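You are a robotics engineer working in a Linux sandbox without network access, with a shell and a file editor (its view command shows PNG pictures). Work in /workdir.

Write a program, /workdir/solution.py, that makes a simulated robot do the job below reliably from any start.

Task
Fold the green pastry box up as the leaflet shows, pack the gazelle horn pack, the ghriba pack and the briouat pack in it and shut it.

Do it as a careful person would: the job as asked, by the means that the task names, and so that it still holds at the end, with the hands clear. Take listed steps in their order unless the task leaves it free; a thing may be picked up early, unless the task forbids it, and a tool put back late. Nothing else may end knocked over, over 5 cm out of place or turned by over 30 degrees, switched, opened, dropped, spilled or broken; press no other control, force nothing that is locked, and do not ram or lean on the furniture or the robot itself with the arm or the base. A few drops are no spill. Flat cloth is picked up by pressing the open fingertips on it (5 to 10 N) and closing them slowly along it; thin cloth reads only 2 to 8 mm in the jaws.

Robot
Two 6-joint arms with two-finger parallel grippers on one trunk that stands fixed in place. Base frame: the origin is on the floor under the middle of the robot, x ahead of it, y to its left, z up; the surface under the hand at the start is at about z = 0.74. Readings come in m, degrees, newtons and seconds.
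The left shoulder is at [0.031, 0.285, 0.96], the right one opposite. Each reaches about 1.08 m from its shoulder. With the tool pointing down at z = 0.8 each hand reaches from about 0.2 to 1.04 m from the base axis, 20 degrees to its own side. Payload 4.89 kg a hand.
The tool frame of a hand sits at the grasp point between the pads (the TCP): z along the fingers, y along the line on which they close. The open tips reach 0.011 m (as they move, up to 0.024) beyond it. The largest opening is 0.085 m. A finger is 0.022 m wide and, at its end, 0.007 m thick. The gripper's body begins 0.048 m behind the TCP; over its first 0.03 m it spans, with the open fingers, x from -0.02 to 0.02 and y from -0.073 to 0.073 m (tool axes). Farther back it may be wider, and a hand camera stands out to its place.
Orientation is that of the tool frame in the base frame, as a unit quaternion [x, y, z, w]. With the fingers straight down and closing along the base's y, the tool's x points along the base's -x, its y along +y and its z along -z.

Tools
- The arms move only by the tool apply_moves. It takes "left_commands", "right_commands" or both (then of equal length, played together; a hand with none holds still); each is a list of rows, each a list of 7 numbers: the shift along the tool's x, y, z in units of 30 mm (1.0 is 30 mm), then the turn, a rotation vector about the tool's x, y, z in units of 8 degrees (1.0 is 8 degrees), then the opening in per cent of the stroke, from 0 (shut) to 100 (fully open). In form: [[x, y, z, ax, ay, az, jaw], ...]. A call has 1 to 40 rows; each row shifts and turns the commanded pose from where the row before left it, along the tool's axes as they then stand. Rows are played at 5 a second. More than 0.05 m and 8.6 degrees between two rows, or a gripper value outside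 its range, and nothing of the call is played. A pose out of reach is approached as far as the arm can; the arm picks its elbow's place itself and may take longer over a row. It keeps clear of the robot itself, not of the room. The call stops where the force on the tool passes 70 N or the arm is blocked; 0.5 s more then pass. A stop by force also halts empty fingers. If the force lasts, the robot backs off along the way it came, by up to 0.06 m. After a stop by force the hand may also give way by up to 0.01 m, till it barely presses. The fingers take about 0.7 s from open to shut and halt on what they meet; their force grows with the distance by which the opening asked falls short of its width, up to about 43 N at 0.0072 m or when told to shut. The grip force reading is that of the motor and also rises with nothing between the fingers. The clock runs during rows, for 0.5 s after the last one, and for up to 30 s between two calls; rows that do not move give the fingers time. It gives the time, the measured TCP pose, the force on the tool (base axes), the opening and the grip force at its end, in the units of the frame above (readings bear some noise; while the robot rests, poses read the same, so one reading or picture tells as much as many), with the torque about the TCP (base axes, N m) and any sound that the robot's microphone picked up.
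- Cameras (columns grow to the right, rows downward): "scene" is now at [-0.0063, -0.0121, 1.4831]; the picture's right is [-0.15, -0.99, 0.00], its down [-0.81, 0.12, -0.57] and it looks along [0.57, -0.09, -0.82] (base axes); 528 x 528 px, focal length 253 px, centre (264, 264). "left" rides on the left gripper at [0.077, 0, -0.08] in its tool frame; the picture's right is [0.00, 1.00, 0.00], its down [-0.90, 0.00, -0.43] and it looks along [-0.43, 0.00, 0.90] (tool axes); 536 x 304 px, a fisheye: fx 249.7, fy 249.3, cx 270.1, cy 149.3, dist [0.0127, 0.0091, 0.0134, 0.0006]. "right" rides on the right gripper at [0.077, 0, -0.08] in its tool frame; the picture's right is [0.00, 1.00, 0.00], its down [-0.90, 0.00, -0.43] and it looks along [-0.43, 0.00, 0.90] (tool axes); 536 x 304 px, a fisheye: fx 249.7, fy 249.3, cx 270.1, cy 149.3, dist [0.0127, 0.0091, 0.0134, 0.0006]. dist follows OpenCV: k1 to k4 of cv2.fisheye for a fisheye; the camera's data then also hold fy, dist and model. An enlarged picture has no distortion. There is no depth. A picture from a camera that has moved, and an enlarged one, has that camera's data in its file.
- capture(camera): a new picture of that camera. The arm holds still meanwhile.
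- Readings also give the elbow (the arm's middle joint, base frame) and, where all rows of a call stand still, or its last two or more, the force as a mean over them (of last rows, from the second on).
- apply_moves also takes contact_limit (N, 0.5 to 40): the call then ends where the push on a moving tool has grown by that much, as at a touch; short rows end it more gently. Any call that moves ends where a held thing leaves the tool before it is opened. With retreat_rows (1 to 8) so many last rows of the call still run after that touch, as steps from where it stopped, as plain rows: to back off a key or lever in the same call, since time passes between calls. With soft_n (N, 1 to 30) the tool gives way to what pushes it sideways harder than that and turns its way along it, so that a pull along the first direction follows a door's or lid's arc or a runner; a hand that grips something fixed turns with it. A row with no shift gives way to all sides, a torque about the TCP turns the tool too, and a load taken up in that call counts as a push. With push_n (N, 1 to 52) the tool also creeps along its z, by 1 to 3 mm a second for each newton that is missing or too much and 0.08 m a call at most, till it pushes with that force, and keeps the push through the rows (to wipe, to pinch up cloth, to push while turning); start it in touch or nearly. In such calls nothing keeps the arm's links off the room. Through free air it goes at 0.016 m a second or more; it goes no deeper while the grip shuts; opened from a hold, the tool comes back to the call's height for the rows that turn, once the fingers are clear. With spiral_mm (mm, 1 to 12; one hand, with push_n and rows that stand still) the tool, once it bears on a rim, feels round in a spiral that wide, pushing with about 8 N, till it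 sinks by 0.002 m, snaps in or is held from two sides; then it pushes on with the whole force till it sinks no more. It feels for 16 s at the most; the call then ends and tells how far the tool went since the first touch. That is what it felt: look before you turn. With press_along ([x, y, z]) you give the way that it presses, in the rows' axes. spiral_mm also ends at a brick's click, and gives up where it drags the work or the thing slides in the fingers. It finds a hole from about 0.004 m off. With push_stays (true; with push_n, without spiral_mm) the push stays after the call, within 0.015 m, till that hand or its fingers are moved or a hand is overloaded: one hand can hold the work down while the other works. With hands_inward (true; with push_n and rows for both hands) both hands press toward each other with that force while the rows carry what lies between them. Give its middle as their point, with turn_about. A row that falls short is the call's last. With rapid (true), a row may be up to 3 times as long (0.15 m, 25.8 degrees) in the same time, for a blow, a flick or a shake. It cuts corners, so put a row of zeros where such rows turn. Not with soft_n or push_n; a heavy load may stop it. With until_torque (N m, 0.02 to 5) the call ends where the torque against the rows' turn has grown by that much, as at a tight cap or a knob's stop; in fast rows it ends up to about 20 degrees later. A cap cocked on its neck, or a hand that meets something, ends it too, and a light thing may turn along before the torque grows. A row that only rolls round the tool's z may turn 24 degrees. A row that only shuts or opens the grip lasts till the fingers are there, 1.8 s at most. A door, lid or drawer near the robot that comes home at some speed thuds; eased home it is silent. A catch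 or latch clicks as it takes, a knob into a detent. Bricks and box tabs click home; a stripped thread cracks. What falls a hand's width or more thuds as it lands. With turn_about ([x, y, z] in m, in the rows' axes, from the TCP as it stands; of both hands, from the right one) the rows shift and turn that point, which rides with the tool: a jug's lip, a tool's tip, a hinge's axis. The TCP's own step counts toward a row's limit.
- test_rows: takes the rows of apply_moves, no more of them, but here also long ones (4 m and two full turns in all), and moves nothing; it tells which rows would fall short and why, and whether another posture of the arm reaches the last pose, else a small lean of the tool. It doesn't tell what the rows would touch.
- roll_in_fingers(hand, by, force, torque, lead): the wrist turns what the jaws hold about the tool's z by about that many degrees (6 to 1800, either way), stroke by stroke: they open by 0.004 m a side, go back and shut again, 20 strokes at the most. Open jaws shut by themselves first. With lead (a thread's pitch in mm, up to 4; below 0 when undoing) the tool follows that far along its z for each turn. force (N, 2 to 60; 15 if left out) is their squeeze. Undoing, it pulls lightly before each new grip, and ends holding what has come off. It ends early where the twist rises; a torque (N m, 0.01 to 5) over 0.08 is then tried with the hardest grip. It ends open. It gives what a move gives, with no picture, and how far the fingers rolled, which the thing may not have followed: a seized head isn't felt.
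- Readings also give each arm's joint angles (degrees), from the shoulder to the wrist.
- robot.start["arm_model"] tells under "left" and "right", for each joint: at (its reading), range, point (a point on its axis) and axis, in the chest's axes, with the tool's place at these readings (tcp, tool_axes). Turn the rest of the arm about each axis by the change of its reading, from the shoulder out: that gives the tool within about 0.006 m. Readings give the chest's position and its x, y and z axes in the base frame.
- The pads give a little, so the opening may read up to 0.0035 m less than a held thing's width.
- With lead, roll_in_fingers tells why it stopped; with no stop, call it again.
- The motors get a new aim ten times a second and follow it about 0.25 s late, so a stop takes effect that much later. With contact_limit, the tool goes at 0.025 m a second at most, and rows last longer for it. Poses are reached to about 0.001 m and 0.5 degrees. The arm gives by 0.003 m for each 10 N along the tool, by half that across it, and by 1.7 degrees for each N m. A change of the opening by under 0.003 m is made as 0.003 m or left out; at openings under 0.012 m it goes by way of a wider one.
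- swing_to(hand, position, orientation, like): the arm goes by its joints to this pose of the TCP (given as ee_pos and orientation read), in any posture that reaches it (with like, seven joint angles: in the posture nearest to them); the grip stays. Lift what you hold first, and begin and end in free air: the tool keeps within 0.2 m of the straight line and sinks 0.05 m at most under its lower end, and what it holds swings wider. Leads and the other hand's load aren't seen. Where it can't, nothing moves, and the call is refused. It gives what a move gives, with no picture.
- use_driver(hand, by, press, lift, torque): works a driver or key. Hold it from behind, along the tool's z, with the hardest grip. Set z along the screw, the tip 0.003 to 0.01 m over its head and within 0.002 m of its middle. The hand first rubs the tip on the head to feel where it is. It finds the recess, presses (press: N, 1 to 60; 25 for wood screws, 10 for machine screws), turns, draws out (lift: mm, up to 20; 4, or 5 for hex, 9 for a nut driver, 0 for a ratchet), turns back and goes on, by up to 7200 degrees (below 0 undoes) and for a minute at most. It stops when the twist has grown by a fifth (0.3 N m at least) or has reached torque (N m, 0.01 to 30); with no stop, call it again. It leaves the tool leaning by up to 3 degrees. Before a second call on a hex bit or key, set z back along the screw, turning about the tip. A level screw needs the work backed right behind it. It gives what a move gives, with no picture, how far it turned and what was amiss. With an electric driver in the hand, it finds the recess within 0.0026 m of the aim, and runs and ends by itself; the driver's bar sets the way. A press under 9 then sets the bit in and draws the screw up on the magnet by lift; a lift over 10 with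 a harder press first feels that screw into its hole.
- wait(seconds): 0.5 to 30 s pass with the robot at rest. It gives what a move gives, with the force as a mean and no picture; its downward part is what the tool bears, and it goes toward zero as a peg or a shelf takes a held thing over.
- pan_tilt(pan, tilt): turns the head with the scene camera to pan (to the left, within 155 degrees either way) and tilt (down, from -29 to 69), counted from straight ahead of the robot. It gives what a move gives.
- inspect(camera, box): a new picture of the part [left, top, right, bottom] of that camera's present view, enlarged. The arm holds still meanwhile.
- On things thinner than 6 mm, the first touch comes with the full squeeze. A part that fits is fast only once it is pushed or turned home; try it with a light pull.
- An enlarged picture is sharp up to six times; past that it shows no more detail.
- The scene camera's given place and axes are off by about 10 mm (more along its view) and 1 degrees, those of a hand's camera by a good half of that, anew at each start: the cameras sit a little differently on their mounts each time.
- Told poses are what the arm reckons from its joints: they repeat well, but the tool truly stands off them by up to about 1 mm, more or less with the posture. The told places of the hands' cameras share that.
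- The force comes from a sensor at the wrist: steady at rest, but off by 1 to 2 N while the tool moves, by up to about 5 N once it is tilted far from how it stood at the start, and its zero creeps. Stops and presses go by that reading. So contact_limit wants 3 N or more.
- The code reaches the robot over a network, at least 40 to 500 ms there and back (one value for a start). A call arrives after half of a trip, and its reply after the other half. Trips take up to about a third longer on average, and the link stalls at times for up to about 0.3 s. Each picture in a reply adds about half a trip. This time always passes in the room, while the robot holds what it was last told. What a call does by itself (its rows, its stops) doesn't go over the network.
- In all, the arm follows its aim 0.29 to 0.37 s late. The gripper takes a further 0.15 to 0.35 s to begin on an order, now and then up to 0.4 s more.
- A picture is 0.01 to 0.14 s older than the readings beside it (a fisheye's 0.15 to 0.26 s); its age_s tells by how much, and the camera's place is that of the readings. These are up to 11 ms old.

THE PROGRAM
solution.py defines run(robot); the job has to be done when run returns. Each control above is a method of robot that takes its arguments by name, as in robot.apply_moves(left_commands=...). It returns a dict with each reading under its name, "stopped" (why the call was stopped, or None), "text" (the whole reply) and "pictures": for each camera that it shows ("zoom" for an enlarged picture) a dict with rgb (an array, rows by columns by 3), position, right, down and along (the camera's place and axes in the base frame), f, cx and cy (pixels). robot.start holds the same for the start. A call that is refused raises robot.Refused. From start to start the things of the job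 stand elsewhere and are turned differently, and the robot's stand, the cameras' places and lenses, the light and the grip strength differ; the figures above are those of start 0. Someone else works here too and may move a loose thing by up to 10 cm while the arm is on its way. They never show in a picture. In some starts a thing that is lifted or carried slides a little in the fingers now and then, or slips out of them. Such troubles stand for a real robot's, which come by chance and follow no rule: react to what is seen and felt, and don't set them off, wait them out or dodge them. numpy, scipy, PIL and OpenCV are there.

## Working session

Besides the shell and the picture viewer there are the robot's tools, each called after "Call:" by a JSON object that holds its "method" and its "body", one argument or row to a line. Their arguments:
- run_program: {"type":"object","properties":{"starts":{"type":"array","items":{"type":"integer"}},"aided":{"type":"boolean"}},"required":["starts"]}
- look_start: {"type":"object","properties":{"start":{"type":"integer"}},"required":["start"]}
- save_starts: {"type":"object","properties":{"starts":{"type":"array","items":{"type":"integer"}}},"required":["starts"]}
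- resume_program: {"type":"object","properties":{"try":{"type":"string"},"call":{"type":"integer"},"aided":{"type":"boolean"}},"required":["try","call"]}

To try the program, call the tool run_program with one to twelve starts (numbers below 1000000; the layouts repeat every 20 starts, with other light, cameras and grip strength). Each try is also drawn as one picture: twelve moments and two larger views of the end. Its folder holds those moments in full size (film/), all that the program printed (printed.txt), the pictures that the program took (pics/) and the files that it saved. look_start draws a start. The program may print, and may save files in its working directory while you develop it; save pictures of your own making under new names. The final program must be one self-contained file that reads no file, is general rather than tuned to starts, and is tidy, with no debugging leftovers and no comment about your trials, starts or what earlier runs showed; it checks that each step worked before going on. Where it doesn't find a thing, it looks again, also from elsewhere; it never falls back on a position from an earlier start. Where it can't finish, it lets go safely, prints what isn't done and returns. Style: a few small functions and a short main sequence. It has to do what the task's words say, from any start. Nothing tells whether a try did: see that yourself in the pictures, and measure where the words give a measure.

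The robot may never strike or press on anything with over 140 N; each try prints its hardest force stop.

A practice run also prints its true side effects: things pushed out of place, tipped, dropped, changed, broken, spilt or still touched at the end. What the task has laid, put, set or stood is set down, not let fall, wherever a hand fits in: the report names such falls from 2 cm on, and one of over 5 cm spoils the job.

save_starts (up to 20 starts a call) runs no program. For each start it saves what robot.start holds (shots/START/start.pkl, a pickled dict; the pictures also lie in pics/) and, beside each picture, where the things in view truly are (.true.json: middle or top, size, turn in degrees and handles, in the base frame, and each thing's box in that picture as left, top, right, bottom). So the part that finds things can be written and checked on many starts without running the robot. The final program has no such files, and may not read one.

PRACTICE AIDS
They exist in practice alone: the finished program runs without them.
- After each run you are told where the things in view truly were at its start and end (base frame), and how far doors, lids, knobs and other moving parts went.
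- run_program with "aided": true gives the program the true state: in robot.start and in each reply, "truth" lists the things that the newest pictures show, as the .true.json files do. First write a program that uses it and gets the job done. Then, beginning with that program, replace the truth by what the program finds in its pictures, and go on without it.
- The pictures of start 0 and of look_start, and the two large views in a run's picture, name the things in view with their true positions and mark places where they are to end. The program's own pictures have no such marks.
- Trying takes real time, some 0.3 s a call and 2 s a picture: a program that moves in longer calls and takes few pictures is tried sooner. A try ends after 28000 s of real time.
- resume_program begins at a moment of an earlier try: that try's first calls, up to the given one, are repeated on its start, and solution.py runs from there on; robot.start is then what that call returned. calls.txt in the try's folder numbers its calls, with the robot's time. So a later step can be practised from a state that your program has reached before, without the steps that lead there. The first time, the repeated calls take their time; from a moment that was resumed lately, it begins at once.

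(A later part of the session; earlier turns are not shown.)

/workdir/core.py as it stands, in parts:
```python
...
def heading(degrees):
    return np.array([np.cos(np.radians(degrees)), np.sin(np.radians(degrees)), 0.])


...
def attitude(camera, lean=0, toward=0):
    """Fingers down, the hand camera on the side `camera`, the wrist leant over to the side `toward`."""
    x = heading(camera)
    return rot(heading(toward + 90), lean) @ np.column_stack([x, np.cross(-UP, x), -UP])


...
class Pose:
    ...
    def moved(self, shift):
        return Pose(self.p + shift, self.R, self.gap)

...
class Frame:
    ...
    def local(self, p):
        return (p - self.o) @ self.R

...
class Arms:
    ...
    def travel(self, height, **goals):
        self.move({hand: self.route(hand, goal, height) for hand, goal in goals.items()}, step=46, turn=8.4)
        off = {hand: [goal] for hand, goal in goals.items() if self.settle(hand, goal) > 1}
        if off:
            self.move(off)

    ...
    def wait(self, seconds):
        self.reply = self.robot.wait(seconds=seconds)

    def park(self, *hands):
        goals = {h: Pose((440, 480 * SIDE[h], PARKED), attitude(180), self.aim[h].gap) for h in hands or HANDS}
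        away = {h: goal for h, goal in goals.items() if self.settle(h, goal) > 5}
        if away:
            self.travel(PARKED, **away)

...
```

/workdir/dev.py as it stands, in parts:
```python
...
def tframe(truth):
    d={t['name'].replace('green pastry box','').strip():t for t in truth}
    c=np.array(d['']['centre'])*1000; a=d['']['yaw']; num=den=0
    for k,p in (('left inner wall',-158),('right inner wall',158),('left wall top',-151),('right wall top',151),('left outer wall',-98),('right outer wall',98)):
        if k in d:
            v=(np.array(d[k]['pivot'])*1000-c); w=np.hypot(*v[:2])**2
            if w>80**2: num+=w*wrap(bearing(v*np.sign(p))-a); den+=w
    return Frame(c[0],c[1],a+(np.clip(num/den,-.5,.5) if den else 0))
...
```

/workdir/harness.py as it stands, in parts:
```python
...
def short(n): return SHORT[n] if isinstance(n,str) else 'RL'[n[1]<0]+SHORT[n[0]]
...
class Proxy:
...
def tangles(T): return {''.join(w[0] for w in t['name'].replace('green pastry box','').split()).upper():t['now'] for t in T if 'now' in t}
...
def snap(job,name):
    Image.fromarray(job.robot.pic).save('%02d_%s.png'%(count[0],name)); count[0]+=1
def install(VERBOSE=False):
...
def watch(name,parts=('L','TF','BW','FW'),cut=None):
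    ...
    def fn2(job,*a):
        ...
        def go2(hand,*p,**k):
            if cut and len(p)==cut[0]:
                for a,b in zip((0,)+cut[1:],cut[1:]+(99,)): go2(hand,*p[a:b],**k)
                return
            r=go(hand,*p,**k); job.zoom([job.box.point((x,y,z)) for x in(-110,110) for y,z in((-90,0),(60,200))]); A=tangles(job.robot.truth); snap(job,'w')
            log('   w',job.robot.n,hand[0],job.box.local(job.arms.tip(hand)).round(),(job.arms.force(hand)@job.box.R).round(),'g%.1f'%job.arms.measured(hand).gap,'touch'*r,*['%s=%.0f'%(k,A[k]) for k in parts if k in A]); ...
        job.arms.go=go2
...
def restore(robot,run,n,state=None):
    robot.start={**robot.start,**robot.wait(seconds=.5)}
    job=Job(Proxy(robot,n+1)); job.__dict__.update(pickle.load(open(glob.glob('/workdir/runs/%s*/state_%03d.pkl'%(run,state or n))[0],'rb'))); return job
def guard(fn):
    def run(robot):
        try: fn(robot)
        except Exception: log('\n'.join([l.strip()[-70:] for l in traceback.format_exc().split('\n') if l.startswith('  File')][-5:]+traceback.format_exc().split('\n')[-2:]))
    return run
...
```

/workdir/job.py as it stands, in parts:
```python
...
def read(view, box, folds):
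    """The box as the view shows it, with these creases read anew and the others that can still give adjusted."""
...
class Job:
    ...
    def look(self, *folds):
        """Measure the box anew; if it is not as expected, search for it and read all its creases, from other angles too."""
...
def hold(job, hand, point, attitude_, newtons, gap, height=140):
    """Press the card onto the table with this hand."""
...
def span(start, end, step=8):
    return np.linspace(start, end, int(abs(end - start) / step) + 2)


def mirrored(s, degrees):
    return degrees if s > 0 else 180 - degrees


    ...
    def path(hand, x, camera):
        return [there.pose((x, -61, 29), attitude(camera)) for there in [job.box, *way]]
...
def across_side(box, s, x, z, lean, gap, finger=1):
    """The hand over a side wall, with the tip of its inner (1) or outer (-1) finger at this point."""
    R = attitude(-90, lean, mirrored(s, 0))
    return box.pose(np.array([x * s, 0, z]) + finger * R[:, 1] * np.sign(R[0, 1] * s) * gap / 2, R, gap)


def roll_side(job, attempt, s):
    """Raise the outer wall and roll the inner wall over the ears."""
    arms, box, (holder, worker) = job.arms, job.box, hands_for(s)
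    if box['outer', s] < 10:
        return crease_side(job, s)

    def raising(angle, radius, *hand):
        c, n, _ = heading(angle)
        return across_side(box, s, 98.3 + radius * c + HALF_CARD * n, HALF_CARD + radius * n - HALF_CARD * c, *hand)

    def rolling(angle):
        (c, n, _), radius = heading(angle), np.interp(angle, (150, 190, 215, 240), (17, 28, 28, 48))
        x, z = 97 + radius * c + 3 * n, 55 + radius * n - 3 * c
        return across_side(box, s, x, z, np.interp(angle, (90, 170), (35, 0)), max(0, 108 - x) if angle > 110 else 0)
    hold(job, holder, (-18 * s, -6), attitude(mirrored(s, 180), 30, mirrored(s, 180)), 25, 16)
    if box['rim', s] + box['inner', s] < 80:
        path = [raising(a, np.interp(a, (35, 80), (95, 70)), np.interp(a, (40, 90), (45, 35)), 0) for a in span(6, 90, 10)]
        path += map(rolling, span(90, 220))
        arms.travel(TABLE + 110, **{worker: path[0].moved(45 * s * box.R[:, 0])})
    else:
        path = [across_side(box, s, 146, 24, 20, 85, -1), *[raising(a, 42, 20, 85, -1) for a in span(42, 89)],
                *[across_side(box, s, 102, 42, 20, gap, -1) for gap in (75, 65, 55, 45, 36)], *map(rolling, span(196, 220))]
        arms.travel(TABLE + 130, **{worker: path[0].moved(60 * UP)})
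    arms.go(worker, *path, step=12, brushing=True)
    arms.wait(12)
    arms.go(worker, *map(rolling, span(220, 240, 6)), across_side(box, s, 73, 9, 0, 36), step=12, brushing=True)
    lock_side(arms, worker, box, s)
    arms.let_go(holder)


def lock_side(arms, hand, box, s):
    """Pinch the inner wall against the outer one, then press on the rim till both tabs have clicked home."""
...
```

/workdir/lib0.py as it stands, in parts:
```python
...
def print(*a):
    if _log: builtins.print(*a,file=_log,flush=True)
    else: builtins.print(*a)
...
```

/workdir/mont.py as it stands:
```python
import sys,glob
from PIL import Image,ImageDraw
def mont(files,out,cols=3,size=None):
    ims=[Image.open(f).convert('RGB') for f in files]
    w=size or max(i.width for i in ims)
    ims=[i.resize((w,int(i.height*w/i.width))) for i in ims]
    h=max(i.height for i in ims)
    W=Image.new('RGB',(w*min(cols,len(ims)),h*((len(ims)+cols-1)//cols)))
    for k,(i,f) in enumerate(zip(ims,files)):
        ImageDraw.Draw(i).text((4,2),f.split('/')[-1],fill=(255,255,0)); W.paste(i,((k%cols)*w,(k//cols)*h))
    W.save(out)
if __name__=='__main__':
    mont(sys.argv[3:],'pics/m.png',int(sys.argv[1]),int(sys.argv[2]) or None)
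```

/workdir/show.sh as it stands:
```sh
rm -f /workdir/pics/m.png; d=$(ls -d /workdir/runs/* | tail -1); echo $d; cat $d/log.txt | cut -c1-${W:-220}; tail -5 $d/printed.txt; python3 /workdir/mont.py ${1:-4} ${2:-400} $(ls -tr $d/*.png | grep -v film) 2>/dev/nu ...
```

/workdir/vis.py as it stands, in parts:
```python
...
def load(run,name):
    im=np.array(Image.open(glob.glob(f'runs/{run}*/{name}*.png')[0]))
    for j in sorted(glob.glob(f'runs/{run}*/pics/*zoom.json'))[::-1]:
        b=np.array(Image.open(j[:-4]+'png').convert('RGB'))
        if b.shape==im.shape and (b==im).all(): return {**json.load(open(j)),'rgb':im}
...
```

```bash
cd /workdir; awk '$1>=229 && $1<=243' runs/060_start14/trace.txt | cut -c1-150; echo; awk '$1>=256 && $1<=266' runs/060_start14/trace.txt | cut -c1-150; echo; awk '$1>=286 && $1<=294' runs/060_start14/trace.txt | cut -c1-150; echo; awk '$1>=365 && $1<=399' runs/060_start19/trace.txt | cut -c1-150
```

```text
229 apply t522 l [575.   29.6 777.2] F[ 1.4 -2.   0.2] g15.9 
230 apply t525 l [575.6  29.9 768.5] F[-1.7 -1.6 26.5] g16.8 
231 apply t528 l [575.6  29.9 768.5] F[-1.9 -1.2 26.8] g16.8 r [ 576.3 -254.4  768.8] F[-2.3  0.6 -1.6] g0.0 
232 apply t529 l [575.6  29.9 768.5] F[-1.6 -1.5 26.7] g16.8 r [ 577.4 -255.9  765.8] F[-2.2  0.7 -1.4] g0.0 
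233 apply t538 l [575.7  29.9 768.5] F[-1.  -2.1 26.3] g16.5 r [580.  -89.3 803.1] F[-0.3  0.2  8.7] g41.5 
234 wait t550 l [575.8  29.9 768.5] F[-0.8 -1.4 26.2] g16.5 r [580.  -89.4 802.2] F[ 0.2 -0.1  7.5] g41.2 
235 apply t553 l [575.8  29.9 768.5] F[-0.9 -1.7 26.2] g16.5 r [580.  -89.2 775. ] F[2.2 3.6 7.2] g46.4 
236 apply t555 l [575.7  30.3 769.1] F[ 1.3 -1.6  1.4] g15.9 r [579.7 -89.7 775.4] F[0.1 0.7 2.7] g46.1 stopped in row 1 (right hand): the held thing 
237 apply t556 l [575.5  30.2 769.2] F[ 1.2 -2.9  1.5] g15.9 r [579.7 -94.1 773.8] F[0.8 3.7 5.6] g46.4 
238 apply t562 l [575.5  30.1 769.1] F[ 1.5 -2.8  1.8] g15.9 r [579.8 -94.3 773.6] F[-1.6  1.8  6.5] g46.1 
239 apply t568 l [575.6  30.1 769.1] F[ 1.8 -2.5  1.9] g15.9 r [580.  -94.  775.7] F[ 0.4 -0.1  1.9] g46.1 
240 apply t574 l [575.6  30.1 769.1] F[ 1.6 -2.3  1.6] g15.9 r [580.  -94.  775.7] F[0.1 0.1 2.1] g46.1 
241 apply t576 l [575.4  30.5 769.2] F[ 1.9 -1.4  0.6] g15.9 r [579.7 -96.1 811.8] F[-1.4 -0.9  3.6] g23.5 stopped in row 4 (right hand): the held thi
242 apply t577 l [575.6  30.4 769.3] F[ 1.7 -2.4 -0.2] g15.9 r [578.1 -95.1 847.5] F[-0.4 -0.2  0.3] g19.7 
243 apply t579 l [575.6  30.3 769.3] F[ 1.6 -2.1  0.2] g15.9 r [578.3 -94.1 847.6] F[-0.6 -0.5  0.5] g0.0 

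256 apply t611 l [576.7  42.1 778.1] F[ 1.9 -2.9  0.2] g15.9 
257 apply t614 l [577.2  42.1 768.6] F[-1.3 -2.2 26. ] g16.8 
258 apply t617 l [577.3  42.  768.7] F[-1.5 -1.7 24.3] g16.8 r [ 574.5 -244.2  766.1] F[-2.1  0.9 -1.8] g0.0 
259 apply t618 l [577.2  42.  768.7] F[-1.8 -2.2 24.2] g16.8 r [ 576.9 -243.4  766.4] F[-2.2  0.2 -1.7] g0.0 
260 apply t627 l [577.2  42.1 768.7] F[ 0.3 -2.3 22.4] g16.5 r [580.9 -78.2 815.5] F[-7.9 -4.4 35. ] g41.2 
261 wait t640 l [577.5  42.3 768.7] F[ 1.1 -1.8 22.1] g15.9 r [581.7 -78.4 814.8] F[-6.  -4.3 33.9] g42.3 
262 apply t642 l [577.8  42.9 768.8] F[-0.7  0.1 23.1] g16.5 r [582.  -81.  775.8] F[ 0.8 -8.6  7.3] g54.8 
263 apply t643 l [577.8  42.9 768.8] F[-0.3 -0.6 23.6] g16.5 r [582.  -81.1 775.7] F[1.8 0.  7.5] g54.5 
264 apply t649 l [577.8  42.9 768.8] F[-0.5 -0.7 23.2] g16.5 r [582.  -81.2 775.7] F[ 1.7 -0.3  8. ] g54.5 
265 apply t656 l [577.9  42.9 768.8] F[-0.5 -0.4 23.3] g16.5 r [581.9 -81.9 779. ] F[-0.1 -2.3  4.1] g52.5 
266 apply t662 l [577.9  42.9 768.8] F[-0.2 -0.2 23.1] g16.5 r [581.7 -82.4 780.7] F[ 0.2 -2.5  5. ] g51.3 

286 apply t712 l [579.6  42.8 768.6] F[-0.9 -5.4 23.9] g16.8 r [582.4 -77.  802.5] F[-1.6  0.5  4.5] g50.8 
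287 wait t724 l [579.8  42.9 768.7] F[-0.5 -4.8 24.3] g16.5 r [582.6 -76.9 802.3] F[-1.   1.   4.7] g50.5 
288 apply t726 l [579.7  42.7 768.7] F[-0.2 -6.  24. ] g15.9 r [584.3 -74.  783.3] F[ 0.2 12.8 21.1] g48.7 
289 apply t727 l [579.6  42.6 768.7] F[-0.2 -7.  24.3] g15.9 r [584.3 -74.  782.8] F[ 1.  20.6 18.7] g48.4 
290 apply t728 l [579.7  42.5 768.7] F[ 0.  -7.3 23.9] g15.9 r [584.3 -74.4 782.8] F[ 0.7 19.5 19. ] g48.4 
291 apply t730 l [579.8  42.5 768.7] F[-0.4 -6.4 24.3] g15.9 r [584.3 -74.  782.5] F[1.3 0.9 0.4] g48.7 
292 apply t731 l [579.8  42.5 768.7] F[-0.7 -6.6 24.7] g15.9 r [584.3 -73.9 782.5] F[1.1 0.9 0.3] g48.7 
293 apply t733 l [581.6  42.6 784.5] F[ 1.7 -2.2  2.1] g15.1 r [582.1 -81.  838.1] F[-0.2 -0.6 -1.5] g51.6 stopped in row 6 (left hand): the force on 
294 apply t735 l [581.9  42.8 785.1] F[ 3.2 -2.1  1.3] g29.3 r [582.  -80.9 838.2] F[-1.  -0.6 -1. ] g51.6 

365 apply t837 l [500.3 257.6 766.7] F[ 0.1 -0.2  0.1] g0.0 r [495.  -28.5 768.9] F[-4.2 -0.6 23.9] g16.8 
366 apply t846 l [500.6  90.1 801.6] F[ 0.8 -4.3  6.9] g40.9 r [495.2 -28.5 768.9] F[-4.1  0.  23.7] g16.8 
367 wait t859 l [500.6  90.  801.4] F[ 1.5 -3.4  5.9] g40.9 r [495.3 -28.3 769. ] F[-3.   0.8 23.3] g16.5 
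368 apply t862 l [500.9  87.7 778.1] F[ -0.2 -16.2  12.7] g46.1 r [495.3 -28.2 769. ] F[-2.5  1.5 23.1] g16.5 
369 apply t863 l [501.3  89.6 777.1] F[ -1.6 -18.8  11.6] g46.4 r [495.8 -27.4 769. ] F[-1.3  3.7 22.2] g15.9 
370 apply t869 l [501.4  90.1 776.7] F[  0.1 -18.3   7.7] g46.4 r [495.9 -26.9 769. ] F[-1.1  5.6 22.4] g15.9 
371 apply t875 l [501.4  89.9 776.9] F[ 1.1 -2.3  0.6] g46.4 r [495.9 -26.9 769. ] F[-1.9  4.8 22.9] g15.9 
372 apply t881 l [501.3  89.8 777.1] F[ 1.8 -2.9  0.5] g46.4 r [496. -27. 769.] F[-1.2  4.7 22.8] g15.9 
373 apply t883 l [499.5  97.  818.1] F[ 0.5 -0.9  0.5] g19.7 r [495.9 -27.6 769.4] F[-0.4 -0.1  3. ] g15.9 stopped in row 4 (left hand): the held thin
374 apply t884 l [500.7  96.2 848. ] F[-0.5 -1.1 -0.5] g19.7 r [495.9 -27.6 769.5] F[0.2 0.1 2.6] g15.9 
375 apply t886 l [500.8  96.2 848.2] F[-0.6 -1.4 -0.6] g0.0 r [495.9 -27.6 769.5] F[0.3 0.2 2.4] g15.9 
376 apply t887 l [501.   95.3 827. ] F[ 0.  -1.6  0.9] g0.0 r [495.9 -27.6 769.5] F[0.3 0.5 2.4] g15.9 
377 apply t890 l [500.9  94.5 819.5] F[-3.  -2.3 24.6] g0.0 r [496.  -27.5 769.5] F[0.8 0.7 1.9] g15.9 
378 apply t892 l [500.7  95.5 813.8] F[1.  0.  3.2] g0.0 r [495.9 -27.6 769.4] F[-1.6 -0.4  3.1] g15.9 stopped in row 6 (left hand): the force on the 
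379 apply t894 l [500.5  94.9 813.8] F[ 0.2 -1.5  1.1] g13.9 r [496.  -27.5 769.4] F[-0.8  0.9  1.7] g15.9 
380 apply t895 l [500.2  95.1 873.3] F[ 0.  -1.1 -1.1] g13.9 r [496.1 -27.5 769.4] F[0.1 0.3 1.9] g15.9 
381 apply t897 l [500.3  95.  873.2] F[ 0.1 -0.9 -0.9] g13.9 r [496.1 -27.5 769.4] F[0.2 0.7 0.5] g29.9 
382 apply t898 l [500.2  95.  873.3] F[ 0.  -1.1 -0.8] g13.9 r [495.5 -42.8 824.9] F[ 0.4  0.5 -0.3] g29.9 
383 apply t902 l [439.9 480.5 998.7] F[ 0.5 -1.5 -0.6] g13.9 r [ 440.1 -480.1 1000. ] F[-0.1  0.3  0.2] g29.9 
384 apply t904 l [440.  480.5 999.7] F[ 0.8 -1.5 -0.3] g13.9 
386 apply t909 r [496.9 -26.3 803.7] F[ 0.4 -0.1  0.5] g15.9 
387 apply t910 r [497.7 -25.2 805.6] F[0.7 0.  0.5] g15.9 
389 apply t912 r [497.4 -25.2 778. ] F[0.2 0.4 0.5] g15.9 
390 apply t915 r [497.7 -25.2 769. ] F[-2.4 -1.7 25.1] g16.5 
391 apply t918 l [500.9 115.6 848.7] F[-0.2 -0.4  0. ] g85.3 r [497.8 -25.2 769. ] F[-2. -1. 25.] g16.5 
392 apply t919 l [501.5 115.7 848.9] F[-0.9 -0.1 -0.3] g85.3 r [497.8 -25.1 769. ] F[-2.  -1.8 25.2] g16.5 
393 apply t925 l [501.4  94.3 800.5] F[-0.7 -1.6  2.6] g36.0 r [498.2 -25.5 768.9] F[-2.1 -2.6 24.9] g16.5 
394 wait t938 l [501.2  94.1 800.1] F[ 0.8 -2.3  1.5] g36.0 r [498.3 -25.3 768.9] F[-1.8 -1.8 25.1] g16.5 
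395 apply t941 l [501.8  95.7 772.7] F[ 0.  -2.3  0.8] g36.0 r [498.3 -25.3 768.9] F[-1.4 -1.8 24.5] g16.5 
396 apply t942 l [501.4  98.4 773.6] F[-1.7  1.3  4.3] g22.3 r [497.9 -25.8 769.4] F[ 0.1 -0.7  2.5] g15.9 stopped in row 1 (right hand): the force on
397 apply t943 l [501.7  97.9 773.6] F[-0.8  0.6  5.2] g9.3 r [498.  -25.5 769.4] F[ 0.1 -0.6  1.8] g15.9 
398 apply t945 l [501.5  98.  773.6] F[-0.3 -1.  -0.5] g12.5 r [498.1 -25.4 769.4] F[0.1 0.3 1.4] g15.9 
399 apply t946 l [501.5  98.  773.7] F[-0.3 -1.  -0.6] g20.3 r [498.1 -25.4 769.4] F[0.1 0.2 1.4] g15.9  heard: click, click
```

```bash
cd /workdir; python3 - <<'E'
s=open('harness.py').read()
s=s.replace("""            if cut and len(p)==cut[0]:
                for a,b in zip((0,)+cut[1:],cut[1:]+(99,)): go2(hand,*p[a:b],**k)
                return
""","""            if cut and len(p)>cut:
                for a in range(0,len(p),cut): go2(hand,*p[a:a+cut],**k)
                return
""").replace("A=tangles(job.robot.truth); snap(job,'w')","A=tangles(job.robot.truth); snap(job,'w'); off=job.box.local(tframe(job.robot.truth).o)[:2].round() if any(t['name']=='green pastry box' for t in job.robot.truth) else ''").replace("'touch'*r,*[","'touch'*r,off,*[")
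open('harness.py','w').write(s)
s=open('job.py').read()
old=s[s.index("    def rolling(angle):"):s.index("    hold(job, holder, (-18 * s, -6)")]
new='''    def rolling(angle):
        (c, n, _), radius = heading(angle), np.interp(angle, (150, 190, 215, 240), (17, 28, 28, 48))
        x, z = 97 + radius * c + 3 * n, 55 + radius * n - 3 * c
        outside = np.interp(angle, (185, 200), (108, 99))
        return across_side(box, s, x, z, np.interp(angle, (90, 170), (35, 0)), max(0, outside - x) if angle > 110 else 0)
'''
s=s.replace(old,new).replace("across_side(box, s, 73, 9, 0, 36), step=12","across_side(box, s, 73, 9, 0, 27), step=12")
open('job.py','w').write(s)
E
cat > solution.py <<'E'
import sys; sys.path.insert(0,'/workdir')
import harness
from harness import *
watch('roll_side',('ROW','RWT','RIW','RFE','RBE','FW','BW'),cut=2)
install()
def go(robot):
    job=restore(robot,'060_start14',225,214); job.look(('outer',1))
    J.roll_side(job,0,1); job.arms.park(); job.look(('outer',1))
run=guard(go)
E
```

```text
(no output)
```

Call:
{"method": "resume_program", "body": {
  "try": "060_start14",
  "call": 225,
  "aided": true
}}

```text
start 14: the program ran to its end; ended at 532 s after 18 calls; force stops 0; side effects: feast box is still touched; picture: runs/061_start14/film.png
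truly, at the start (base frame, m): green pastry box middle [0.564, -0.066, 0.741], turned -82.0 degrees; gazelle horn pack middle [0.638, -0.323, 0.749], turned -79.0 degrees; green pastry box inside top [0.568, -0.065, 0.743], turned -82.0 degrees; ghriba pack middle [0.762, 0.244, 0.749], turned 23.0 degrees; briouat pack middle [0.682, -0.42, 0.749], turned -130.0 degrees; green pastry box right inner wall middle [0.59, -0.248, 0.741], turned to 0.0 degrees (shut 90.0, open 0.0); green pastry box right wall top middle [0.585, -0.219, 0.741], turned to 0.0 degrees (shut 90.0, open 0.0); green pastry box left back ear middle [0.63, 0.066, 0.741], turned to 0.0 degrees (shut 90.0, open 0.0); green pastry box left lid wing middle [0.718, 0.063, 0.741], turned to 0.0 degrees (shut 90.0, open 0.0); green pastry box left inner wall middle [0.538, 0.117, 0.741], turned to 0.0 degrees (shut 90.0, open 0.0); green pastry box right outer wall middle [0.581, -0.19, 0.741], turned to -0.0 degrees (shut 90.0, open 0.0); green pastry box left wall top middle [0.542, 0.088, 0.741], turned to 0.0 degrees (shut 90.0, open 0.0); green pastry box right front ear middle [0.497, -0.197, 0.741], turned to -0.0 degrees (shut 90.0, open 0.0); green pastry box left outer wall middle [0.546, 0.058, 0.741], turned to -0.0 degrees (shut 90.0, open 0.0); green pastry box right back ear middle [0.664, -0.174, 0.741], turned to 0.0 degrees (shut 90.0, open 0.0); green pastry box lid middle [0.732, -0.042, 0.741], turned to -0.0 degrees (shut 90.0, open 0.0)
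truly, at the end (base frame, m): green pastry box middle [0.578, -0.001, 0.741], turned -90.0 degrees; gazelle horn pack middle [0.556, -0.353, 0.749], turned -170.0 degrees; green pastry box inside top [0.582, -0.001, 0.743], turned -90.0 degrees; ghriba pack middle [0.796, 0.241, 0.749], turned 80.0 degrees; briouat pack middle [0.682, -0.42, 0.749], turned -130.0 degrees; green pastry box front wall middle [0.518, -0.001, 0.768], turned to 87.5 degrees (shut 90.0, open 0.0); green pastry box left front ear middle [0.544, 0.096, 0.768], turned to 85.4 degrees (shut 90.0, open 0.0); green pastry box back wall middle [0.642, -0.002, 0.768], turned to 79.1 degrees (shut 90.0, open 0.0); green pastry box left back ear middle [0.617, 0.094, 0.771], turned to 88.7 degrees (shut 90.0, open 0.0); green pastry box left outer wall middle [0.579, 0.124, 0.742], turned to 0.1 degrees (shut 90.0, open 0.0); green pastry box lid middle [0.658, -0.002, 0.85], turned to 0.4 degrees (shut 90.0, open 0.0); green pastry box left wall top middle [0.579, 0.153, 0.742], turned to -0.7 degrees (shut 90.0, open 0.0); green pastry box right front ear middle [0.544, -0.098, 0.768], turned to 86.4 degrees (shut 90.0, open 0.0); green pastry box right back ear middle [0.616, -0.098, 0.771], turned to 86.0 degrees (shut 90.0, open 0.0); green pastry box left lid wing middle [0.658, 0.105, 0.852], turned to 0.5 degrees (shut 90.0, open 0.0); green pastry box right outer wall middle [0.578, -0.125, 0.751], turned to 21.5 degrees (shut 90.0, open 0.0)
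truly, parts that move: green pastry box right inner wall turns from 90 (shut) to 0 (open) degrees: 0 at the start, 0 to 1.2 on the way, 1.2 at the end; green pastry box right wall top turns from 90 (shut) to 0 (open) degrees: 0 at the start, -0.5 to 1.3 on the way, 1.3 at the end; green pastry box left back ear turns from 90 (shut) to 0 (open) degrees: 0 at the start, -22.1 to 149.6 on the way, 88.7 at the end; green pastry box left lid wing turns from 90 (shut) to 0 (open) degrees: 0 at the start, 0 to 0.6 on the way, 0.5 at the end; green pastry box left inner wall turns from 90 (shut) to 0 (open) degrees: 0 at the start, 0 to 1.1 on the way, 0.6 at the end; green pastry box right outer wall turns from 90 (shut) to 0 (open) degrees: -0 at the start, -0.1 to 21.8 on the way, 21.5 at the end; green pastry box left wall top turns from 90 (shut) to 0 (open) degrees: 0 at the start, -1 to 0 on the way, -0.7 at the end; green pastry box right front ear turns from 90 (shut) to 0 (open) degrees: -0 at the start, -27.1 to 146.4 on the way, 86.4 at the end
```

```bash
cd /workdir; ./show.sh 6 260
```

```text
/workdir/runs/061_start14
 227 t0 r431 a1.00 (580,-1,-90.6) err -0.3 0.8 -0.4 ROW=23
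   w 231 l [-18.  -6.  16.] [2. 1. 0.] g15.9  [ 0. -1.] ROW=22 RFE=86 RBE=86 FW=88 BW=79
   w 233 l [-19.  -6.   8.] [ 1. -2. 10.] g15.9  [ 0. -1.] ROW=22 RFE=86 RBE=86 FW=88 BW=79
   w 235 l [-18.  -6.   8.] [-1.  1. 16.] g16.5  [ 0. -1.] ROW=22 RFE=86 RBE=86 FW=88 BW=79
   w 237 l [-18.  -6.   8.] [-1. -1. 19.] g16.5  [ 0. -1.] ROW=22 RFE=86 RBE=86 FW=88 BW=79
   w 239 l [-18.  -6.   8.] [-1.  2. 18.] g15.9  [ 0. -1.] ROW=22 RFE=86 RBE=86 FW=88 BW=79
   w 241 l [-18.  -7.   8.] [-1.  2. 18.] g15.9  [ 0. -1.] ROW=22 RFE=86 RBE=86 FW=88 BW=79
   w 243 l [-18.  -7.   8.] [0. 3. 5.] g15.9  [ 0. -2.] ROW=22 RFE=86 RBE=86 FW=88 BW=79
File "/workdir/harness.py", line 79, in run
File "solution.py", line 8, in go
File "/workdir/harness.py", line 69, in fn2
File "/workdir/job.py", line 465, in roll_side
File "/workdir/job.py", line 275, in hold
core.Trouble: the holding hand found no hold
```

```bash
cd /workdir; sed -i "s/if cut and len(p)>cut:/if cut and len(p)>cut and 'push_n' not in k:/" harness.py; python3 - <<'E'
import pickle,glob,sys
sys.path.insert(0,'.')
import harness
for d in sorted(glob.glob('runs/06[0]_start*'))+sorted(glob.glob('runs/05[34]_start*')):
    o=[]
    for f in sorted(glob.glob(d+'/meas_*.pkl')):
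        pic,err,vals,folds,T=pickle.load(open(f,'rb')); A=harness.tangles(T)
        if vals['back']>60 and vals['outer',-1]<80 and folds: o.append('%s %.0f/%s %.0f/%s'%(harness.short(folds[0]),vals['back'],'%.0f'%A['BW'] if 'BW' in A else '',vals['front'],'%.0f'%A['FW'] if 'FW' in A else ''))
    print(d[5:],' | '.join(o))
E
```

```text
060_start0 
060_start12 
060_start14 RBE 84/ 87/ | LBE 81/ 84/ | ROW 80/ 84/ | ROW 79/ 88/ | ROW 87/ 88/ | ROW 87/ 87/ | ROW 85/ 87/
060_start17 
060_start19 RBE 89/89 88/87 | RBE 89/89 103/87 | FW 88/89 105/87 | FW 78/83 83/84 | FW 71/83 81/84 | FW 71/83 81/84 | RBE 83/ 78/ | LBE 83/ 82/ | ROW 82/ 84/ | ROW 81/ 89/ | ROW 87/ 88/ | LOW 88/ 90/ | LOW 88/ 90/ | LOW 89/ 90/
060_start2 RBE 85/ 87/ | LBE 82/ 83/ | ROW 81/ 84/ | ROW 80/ 88/ | ROW 88/ 87/ | LOW 88/ 90/ | LOW 89/ 90/ | LOW 89/ 90/
060_start3 RBE 86/ 86/ | LBE 83/ 84/ | ROW 81/ 83/ | ROW 80/ 88/ | ROW 88/ 87/ | LOW 88/ 90/ | LOW 89/ 90/ | LOW 89/ 90/
060_start7 RBE 86/ 87/ | LBE 83/ 84/ | ROW 82/ 84/ | ROW 81/ 88/ | ROW 87/ 87/ | LOW 88/ 90/ | LOW 88/ 90/ | LOW 89/ 90/
053_start1 RBE 85/ 88/ | RBE 83/ 88/ | LBE 83/ 83/ | ROW 82/ 84/ | ROW 80/ 90/ | LOW 89/ 89/ | LOW 89/ 90/
053_start10 RBE 85/ 88/ | LBE 81/ 86/ | ROW 81/ 86/ | ROW 80/ 90/ | LOW 88/ 89/ | LOW 89/ 90/
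053_start15 RBE 87/ 88/ | LBE 83/ 85/ | ROW 82/ 85/ | ROW 81/ 89/ | LOW 89/ 88/ | LOW 89/ 90/
053_start4 RBE 85/ 87/ | LBE 81/ 83/ | ROW 81/ 83/ | ROW 80/ 89/ | LOW 89/ 87/ | LOW 89/ 90/
054_start13 RBE 85/ 87/ | LBE 83/ 84/ | ROW 82/ 84/ | ROW 81/ 88/ | ROW 90/ 90/ | FW 90/ 90/ | LOW 88/ 88/ | LOW 90/ 90/
054_start18 RBE 85/ 87/ | LBE 82/ 84/ | ROW 81/ 84/ | ROW 80/ 89/ | ROW 90/ 90/ | FW 90/ 90/ | LOW 88/ 88/ | LOW 90/ 90/ | LOW 90/ 90/
054_start8 RBE 83/ 88/ | LBE 82/ 85/ | ROW 81/ 85/ | ROW 80/ 89/ | ROW 90/ 90/ | FW 90/ 90/ | LOW 88/ 88/ | LOW 90/ 90/
054_start9 RBE 85/ 87/ | LBE 82/ 84/ | ROW 81/ 84/ | ROW 80/ 89/ | ROW 86/ 87/ | ROW 85/ 88/ | ROW 86/ 89/
```

Call:
{"method": "resume_program", "body": {
  "try": "060_start14",
  "call": 225,
  "aided": true
}}

```text
start 14: the program ran to its end; ended at 630 s after 72 calls; force stops 0; side effects: none; picture: runs/062_start14/film.png
truly, at the start (base frame, m): green pastry box middle [0.564, -0.066, 0.741], turned -82.0 degrees; gazelle horn pack middle [0.638, -0.323, 0.749], turned -79.0 degrees; green pastry box inside top [0.568, -0.065, 0.743], turned -82.0 degrees; ghriba pack middle [0.762, 0.244, 0.749], turned 23.0 degrees; briouat pack middle [0.682, -0.42, 0.749], turned -130.0 degrees; green pastry box right inner wall middle [0.59, -0.248, 0.741], turned to 0.0 degrees (shut 90.0, open 0.0); green pastry box right wall top middle [0.585, -0.219, 0.741], turned to 0.0 degrees (shut 90.0, open 0.0); green pastry box left back ear middle [0.63, 0.066, 0.741], turned to 0.0 degrees (shut 90.0, open 0.0); green pastry box left lid wing middle [0.718, 0.063, 0.741], turned to 0.0 degrees (shut 90.0, open 0.0); green pastry box left inner wall middle [0.538, 0.117, 0.741], turned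 to 0.0 degrees (shut 90.0, open 0.0); green pastry box right outer wall middle [0.581, -0.19, 0.741], turned to -0.0 degrees (shut 90.0, open 0.0); green pastry box left wall top middle [0.542, 0.088, 0.741], turned to 0.0 degrees (shut 90.0, open 0.0); green pastry box right front ear middle [0.497, -0.197, 0.741], turned to -0.0 degrees (shut 90.0, open 0.0); green pastry box left outer wall middle [0.546, 0.058, 0.741], turned to -0.0 degrees (shut 90.0, open 0.0); green pastry box right back ear middle [0.664, -0.174, 0.741], turned to 0.0 degrees (shut 90.0, open 0.0); green pastry box lid middle [0.732, -0.042, 0.741], turned to -0.0 degrees (shut 90.0, open 0.0)
truly, at the end (base frame, m): green pastry box middle [0.581, -0.007, 0.741], turned -91.0 degrees; gazelle horn pack middle [0.556, -0.353, 0.749], turned -170.0 degrees; green pastry box inside top [0.585, -0.007, 0.743], turned -91.0 degrees; ghriba pack middle [0.796, 0.241, 0.749], turned 80.0 degrees; briouat pack middle [0.682, -0.42, 0.749], turned -130.0 degrees; green pastry box left inner wall middle [0.583, 0.178, 0.743], turned to 0.5 degrees (shut 90.0, open 0.0); green pastry box right wall top middle [0.579, -0.136, 0.787], turned to 56.5 degrees (shut 90.0, open 0.0); green pastry box right inner wall middle [0.579, -0.114, 0.805], turned to 36.3 degrees (shut 90.0, open 0.0); green pastry box left wall top middle [0.582, 0.148, 0.742], turned to -0.6 degrees (shut 90.0, open 0.0); green pastry box right lid wing middle [0.645, -0.114, 0.853], turned to 0.4 degrees (shut 90.0, open 0.0)
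truly, parts that move: green pastry box right inner wall turns from 90 (shut) to 0 (open) degrees: 0 at the start, 0 to 63.7 on the way, 36.3 at the end; green pastry box right wall top turns from 90 (shut) to 0 (open) degrees: 0 at the start, 0 to 99.1 on the way, 56.5 at the end; green pastry box left back ear turns from 90 (shut) to 0 (open) degrees: 0 at the start, 0 to 88.8 on the way, 88.6 at the end; green pastry box left lid wing turns from 90 (shut) to 0 (open) degrees: 0 at the start, 0 to 0.5 on the way, 0.5 at the end; green pastry box left inner wall turns from 90 (shut) to 0 (open) degrees: 0 at the start, 0 to 0.6 on the way, 0.5 at the end; green pastry box right outer wall turns from 90 (shut) to 0 (open) degrees: -0 at the start, -0 to 91.1 on the way, 52.5 at the end; green pastry box left wall top turns from 90 (shut) to 0 (open) degrees: 0 at the start, -0.7 to 0 on the way, -0.6 at the end; green pastry box right front ear turns from 90 (shut) to 0 (open) degrees: -0 at the start, -0 to 108.8 on the way, 87.2 at the end
```

```bash
cd /workdir; ./show.sh 8 200
```

```text
/workdir/runs/062_start14
 227 t0 r3 a1.00 (580,-1,-90.6) err -0.3 0.8 -0.4 ROW=23
   w 231 l [-18.  -6.  16.] [ 2.  1. -0.] g15.9  [ 0. -1.] ROW=22 RFE=86 RBE=86 FW=88 BW=79
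   w 233 l [-18.  -5.   8.] [ 2. -2. 25.] g16.8  [ 0. -1.] ROW=22 RFE=86 RBE=86 FW=88 BW=79
   w 237 r [190.   1.  26.] [-1. -3. -2.] g0.0  [ 0. -1.] ROW=26 RWT=1 RIW=1 RFE=86 RBE=86 FW=88 BW=79
   w 239 r [177.   0.  54.] [-0. -2. -2.] g0.0  [ 0. -1.] ROW=40 RWT=3 RIW=3 RFE=86 RBE=86 FW=88 BW=79
   w 241 r [151.   0.  69.] [ 1. -2. -2.] g0.0  [ 0. -1.] ROW=55 RWT=6 RIW=5 RFE=86 RBE=86 FW=88 BW=79
   w 243 r [124.   1.  73.] [ 1. -2. -2.] g0.0  [ 0. -1.] ROW=74 RWT=5 RIW=4 RFE=88 RBE=86 FW=87 BW=79
   w 245 r [100.   1.  72.] [ 1. -3. -2.] g0.0  [ 0. -1.] ROW=90 RWT=6 RIW=4 RFE=90 RBE=90 FW=87 BW=79
   w 247 r [99.  0. 74.] [ 2. -1. -2.] g0.0  [ 0. -1.] ROW=90 RWT=8 RIW=6 RFE=90 RBE=90 FW=87 BW=79
   w 249 r [100.   0.  71.] [2. 0. 0.] g15.1  [ 0. -1.] ROW=91 RWT=14 RIW=10 RFE=92 RBE=91 FW=87 BW=79
   w 251 r [98.  1. 70.] [ 3. -0.  3.] g19.7  [ 0. -1.] ROW=91 RWT=23 RIW=11 RFE=92 RBE=91 FW=87 BW=79
   w 253 r [97.  0. 68.] [ 2. -0.  3.] g23.2  [ 0. -1.] ROW=91 RWT=32 RIW=11 RFE=93 RBE=92 FW=87 BW=79
   w 255 r [94.  0. 66.] [2. 0. 4.] g29.3  [ 0. -1.] ROW=91 RWT=42 RIW=11 RFE=94 RBE=92 FW=87 BW=79
   w 257 r [90.  0. 63.] [3. 0. 3.] g35.7  [ 0. -1.] ROW=91 RWT=52 RIW=11 RFE=95 RBE=94 FW=87 BW=79
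   w 259 r [86.  0. 57.] [0. 1. 4.] g36.8  [ 0. -1.] ROW=90 RWT=66 RIW=11 RFE=90 RBE=96 FW=87 BW=80
   w 261 r [85.  1. 52.] [ 6. -1. 12.] g31.9  [ 0. -1.] ROW=91 RWT=75 RIW=12 RFE=109 RBE=99 FW=87 BW=81
   w 263 r [85.  1. 47.] [ 4. -4. 19.] g34.5  [ 0. -1.] ROW=91 RWT=77 RIW=26 RFE=108 RBE=98 FW=86 BW=82
   w 266 r [84.  1. 42.] [ 4. -4. 20.] g36.8  [0. 0.] ROW=91 RWT=83 RIW=32 RFE=104 RBE=96 FW=88 BW=83
   w 268 r [85.  1. 30.] [ 4. -1. 17.] g38.3  [0. 0.] ROW=90 RWT=99 RIW=58 RFE=93 RBE=92 FW=89 BW=86
   w 270 r [84.  1. 17.] [-4.  2. 12.] g45.2  [0. 0.] ROW=89 RWT=98 RIW=61 RFE=89 RBE=89 FW=89 BW=87
   w 272 r [88.  1. 14.] [-15.   0.   6.] g46.1  [3. 0.] ROW=89 RWT=96 RIW=64 RFE=89 RBE=89 FW=89 BW=87
   w 274 r [88.  1. 14.] [-14.   0.   6.] g46.4  [4. 0.] ROW=89 RWT=97 RIW=63 RFE=89 RBE=89 FW=89 BW=87
   w 276 r [88.  0. 14.] [-2.  2. -1.] g46.4  [4. 0.] ROW=89 RWT=97 RIW=63 RFE=89 RBE=89 FW=88 BW=87
   w 278 r [88.  0. 14.] [-2.  1. -0.] g46.4  [4. 0.] ROW=89 RWT=97 RIW=63 RFE=89 RBE=89 FW=88 BW=87
   w 281 r [94. -0. 85.] [ 0. -0. -0.] g20.3  [5. 0.] ROW=52 RWT=56 RIW=36 RFE=87 RBE=87 FW=88 BW=86
   w 283 r [94. -0. 85.] [ 0. -0. -0.] g0.0  [5. 0.] ROW=52 RWT=56 RIW=36 RFE=87 RBE=87 FW=88 BW=86
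   w 285 r [93.  0. 63.] [ 0. -0.  1.] g0.0  [5. 0.] ROW=51 RWT=70 RIW=42 RFE=87 RBE=87 FW=88 BW=86
   w 287 r [92.  0. 56.] [-0. -6. 25.] g0.0  [5. 0.] ROW=53 RWT=62 RIW=58 RFE=92 RBE=92 FW=87 BW=87
   w 289 r [91.  1. 55.] [-4. -8. 34.] g0.0  [6. 0.] ROW=54 RWT=57 RIW=64 RFE=99 RBE=99 FW=87 BW=87
   w 292 r [93. -1. 80.] [ 0. -0. -0.] g0.0  [6. 1.] ROW=52 RWT=56 RIW=36 RFE=87 RBE=87 FW=88 BW=87
   w 294 l [-33.  -4.  63.] [ 2.  2. -0.] g15.9  [6. 1.] ROW=52 RWT=56 RIW=36 RFE=87 RBE=87 FW=88
 297 t630 r140 a0.99 (582,-6,-91.0) err -0.6 1.1 -0.4 ROW=53 RWT=51/56 RIW=50/36
```

```bash
cd /workdir; ls runs/062_start14/ | head -60 | tr '\n' ' '; python3 mont.py 3 520 runs/062_start14/1[579]_w.png runs/062_start14/2[013]_w.png; awk '$1>=265 && $1<=279' runs/062_start14/trace.txt | cut -c1-150; grep -n "^\(4[2-9]\|5[0-2]\)\b" runs/062_start14/calls.txt | cut -c1-200 | head
```

```text
00_ROW.png 01_w.png 02_w.png 03_w.png 04_w.png 05_w.png 06_w.png 07_w.png 08_w.png 09_w.png 10_w.png 11_w.png 12_w.png 13_w.png 14_w.png 15_w.png 16_w.png 17_w.png 18_w.png 19_w.png 20_w.png 21_w.png 22_w.png 23_w.png 24_w.png 25_w.png 26_w.png 27_w.png 28_w.png 29_w.png 30_w.png 31_ROW.png calls.txt film film.png log.txt meas_227.pkl meas_297.pkl pics printed.txt solution.py trace.txt 265 apply t573 l [575.3  29.9 768.7] F[-0.7 -1.5 23.8] g16.5 r [580.  -84.8 805.2] F[-3.6 -3.7 20.2] g36.8 
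267 apply t575 l [575.3  29.7 768.7] F[-0.5 -1.3 23.8] g16.5 r [580.3 -85.3 793.1] F[-0.7 -4.3 17.3] g38.3 
269 apply t577 l [575.3  29.8 768.7] F[-0.7 -1.4 24.2] g16.5 r [580.3 -84.7 779.4] F[ 2.5  3.7 11.7] g45.2 
271 apply t578 l [575.5  28.6 768.6] F[-0.7 -4.2 28.7] g16.5 r [579.4 -88.9 776. ] F[ 0.5 15.3  5.9] g46.1 
273 apply t584 l [575.4  28.3 768.6] F[ 1.5 -6.9 24.2] g15.9 r [579.4 -89.1 775.5] F[ 0.5 14.2  6.3] g46.4 
275 apply t592 l [575.5  28.3 768.6] F[ 1.1 -6.5 24.2] g15.9 r [579.3 -88.9 775.7] F[ 1.9  1.8 -1.1] g46.4 
277 apply t598 l [575.5  28.4 768.6] F[ 1.1 -5.7 24.4] g15.9 r [579.2 -88.9 775.9] F[ 1.1  1.7 -0.5] g46.4 
279 apply t600 l [575.9  29.7 769.3] F[ 1.7 -2.   3. ] g15.9 r [579.4 -94.8 830.3] F[-0.6 -0.3  0.3] g20.3 stopped in row 5 (right hand): the held thi
42:42 63.0 s apply_moves
43:43 66.7 s apply_moves
44:44 67.6 s apply_moves
45:45 69.5 s apply_moves
46:46 70.9 s apply_moves
47:47 72.2 s apply_moves
48:48 76.1 s apply_moves
49:49 77.1 s apply_moves
50:50 78.2 s pan_tilt
51:51 79.8 s wait
```

View /workdir/pics/m.png

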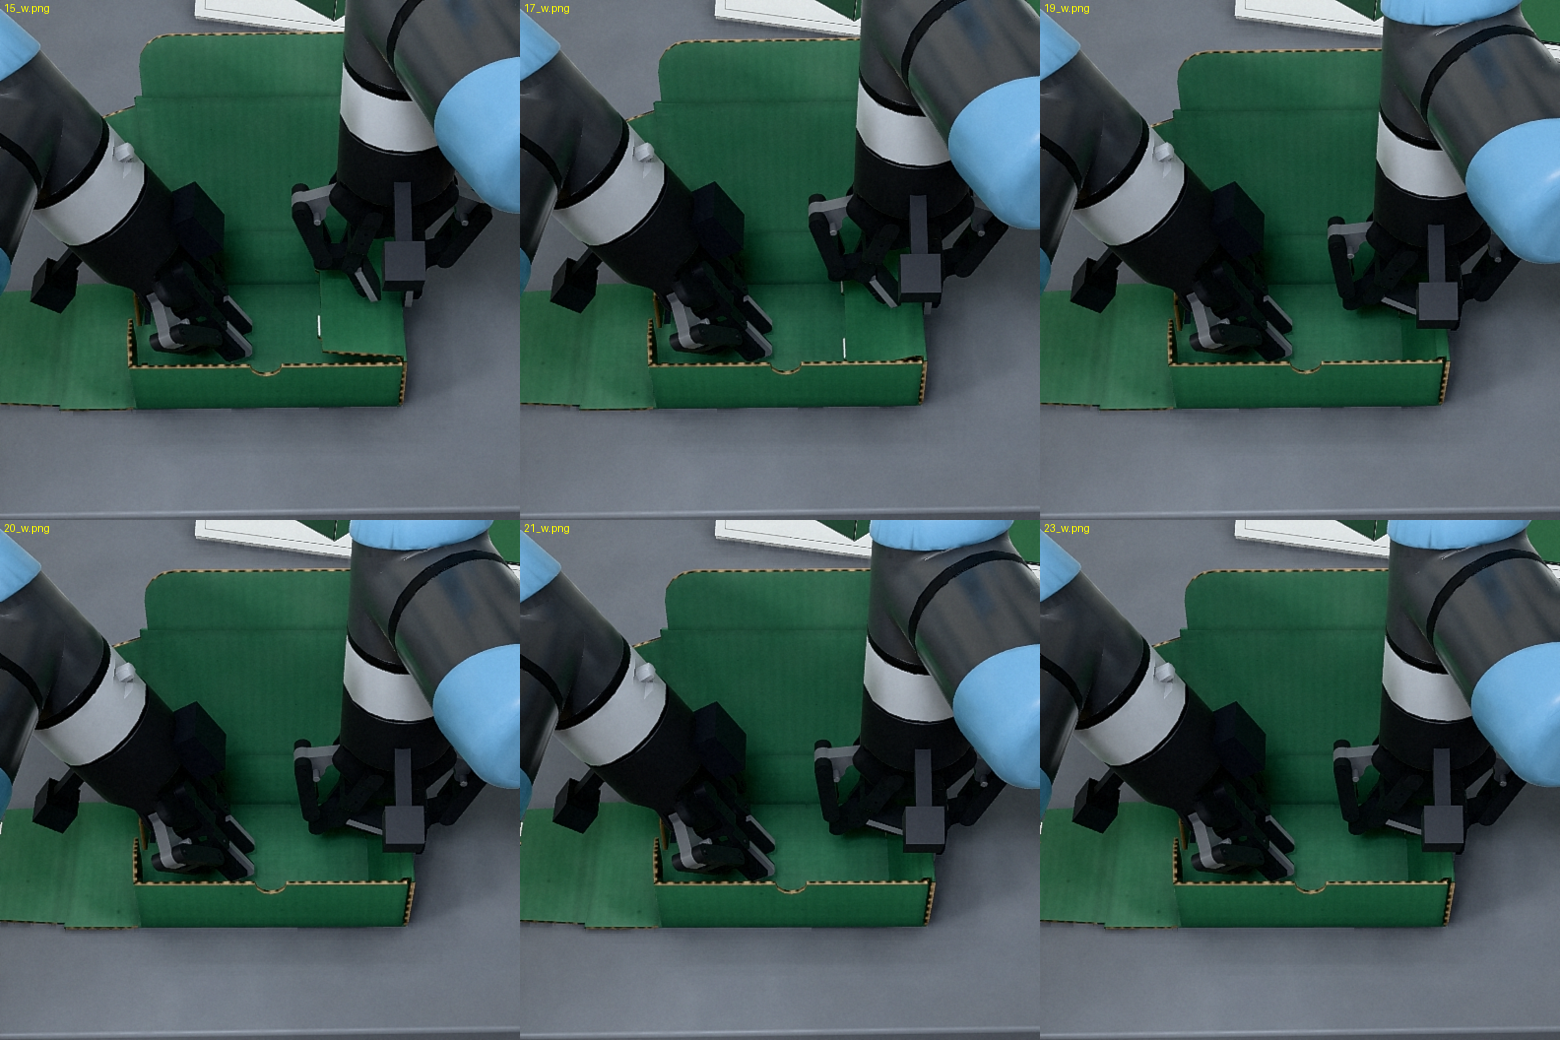

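```bash
cd /workdir
python3 - <<'E'
s=open('job.py').read()
old=s[s.index("    def rolling(angle):"):s.index("    lock_side(arms, worker, box, s)")]
new='''    def rolling(angle):
        (c, n, _), radius = heading(angle), np.interp(angle, (150, 180, 212, 225, 240), (17, 13, 13, 30, 48))
        x, z = 97 + radius * c + 3 * n, 55 + radius * n - 3 * c
        lean, outside = np.interp(angle, (215, 240), (40, 12)), np.interp(angle, (130, 190), (106, 100))
        return across_side(box, s, x, z, lean, (outside - x) / np.cos(np.radians(lean)) * (angle > 110))
    hold(job, holder, (-18 * s, -6), attitude(mirrored(s, 180), 30, mirrored(s, 180)), 25, 16)
    if box['rim', s] < 30:
        path = [raising(a, np.interp(a, (35, 80), (95, 70)), np.interp(a, (40, 90), (45, 40)), 0) for a in span(6, 90, 10)]
        path += map(rolling, span(90, 212))
        arms.travel(TABLE + 110, **{worker: path[0].moved(45 * s * box.R[:, 0])})
    else:
        path = [across_side(box, s, 146, 24, 20, 85, -1), *[raising(a, 42, 20, 85, -1) for a in span(42, 89)],
                *[across_side(box, s, 102, 42, 20, gap, -1) for gap in (75, 65, 55, 45, 36)], *map(rolling, span(190, 212))]
        arms.travel(TABLE + 130, **{worker: path[0].moved(60 * UP)})
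    arms.go(worker, *path, step=12, brushing=True)
    arms.wait(12)
    arms.go(worker, *map(rolling, span(212, 240, 5)), across_side(box, s, 73, 9, 0, 27), step=12, brushing=True)
'''
s=s.replace(old,new)
open('job.py','w').write(s)
E
```

```text
(no output)
```

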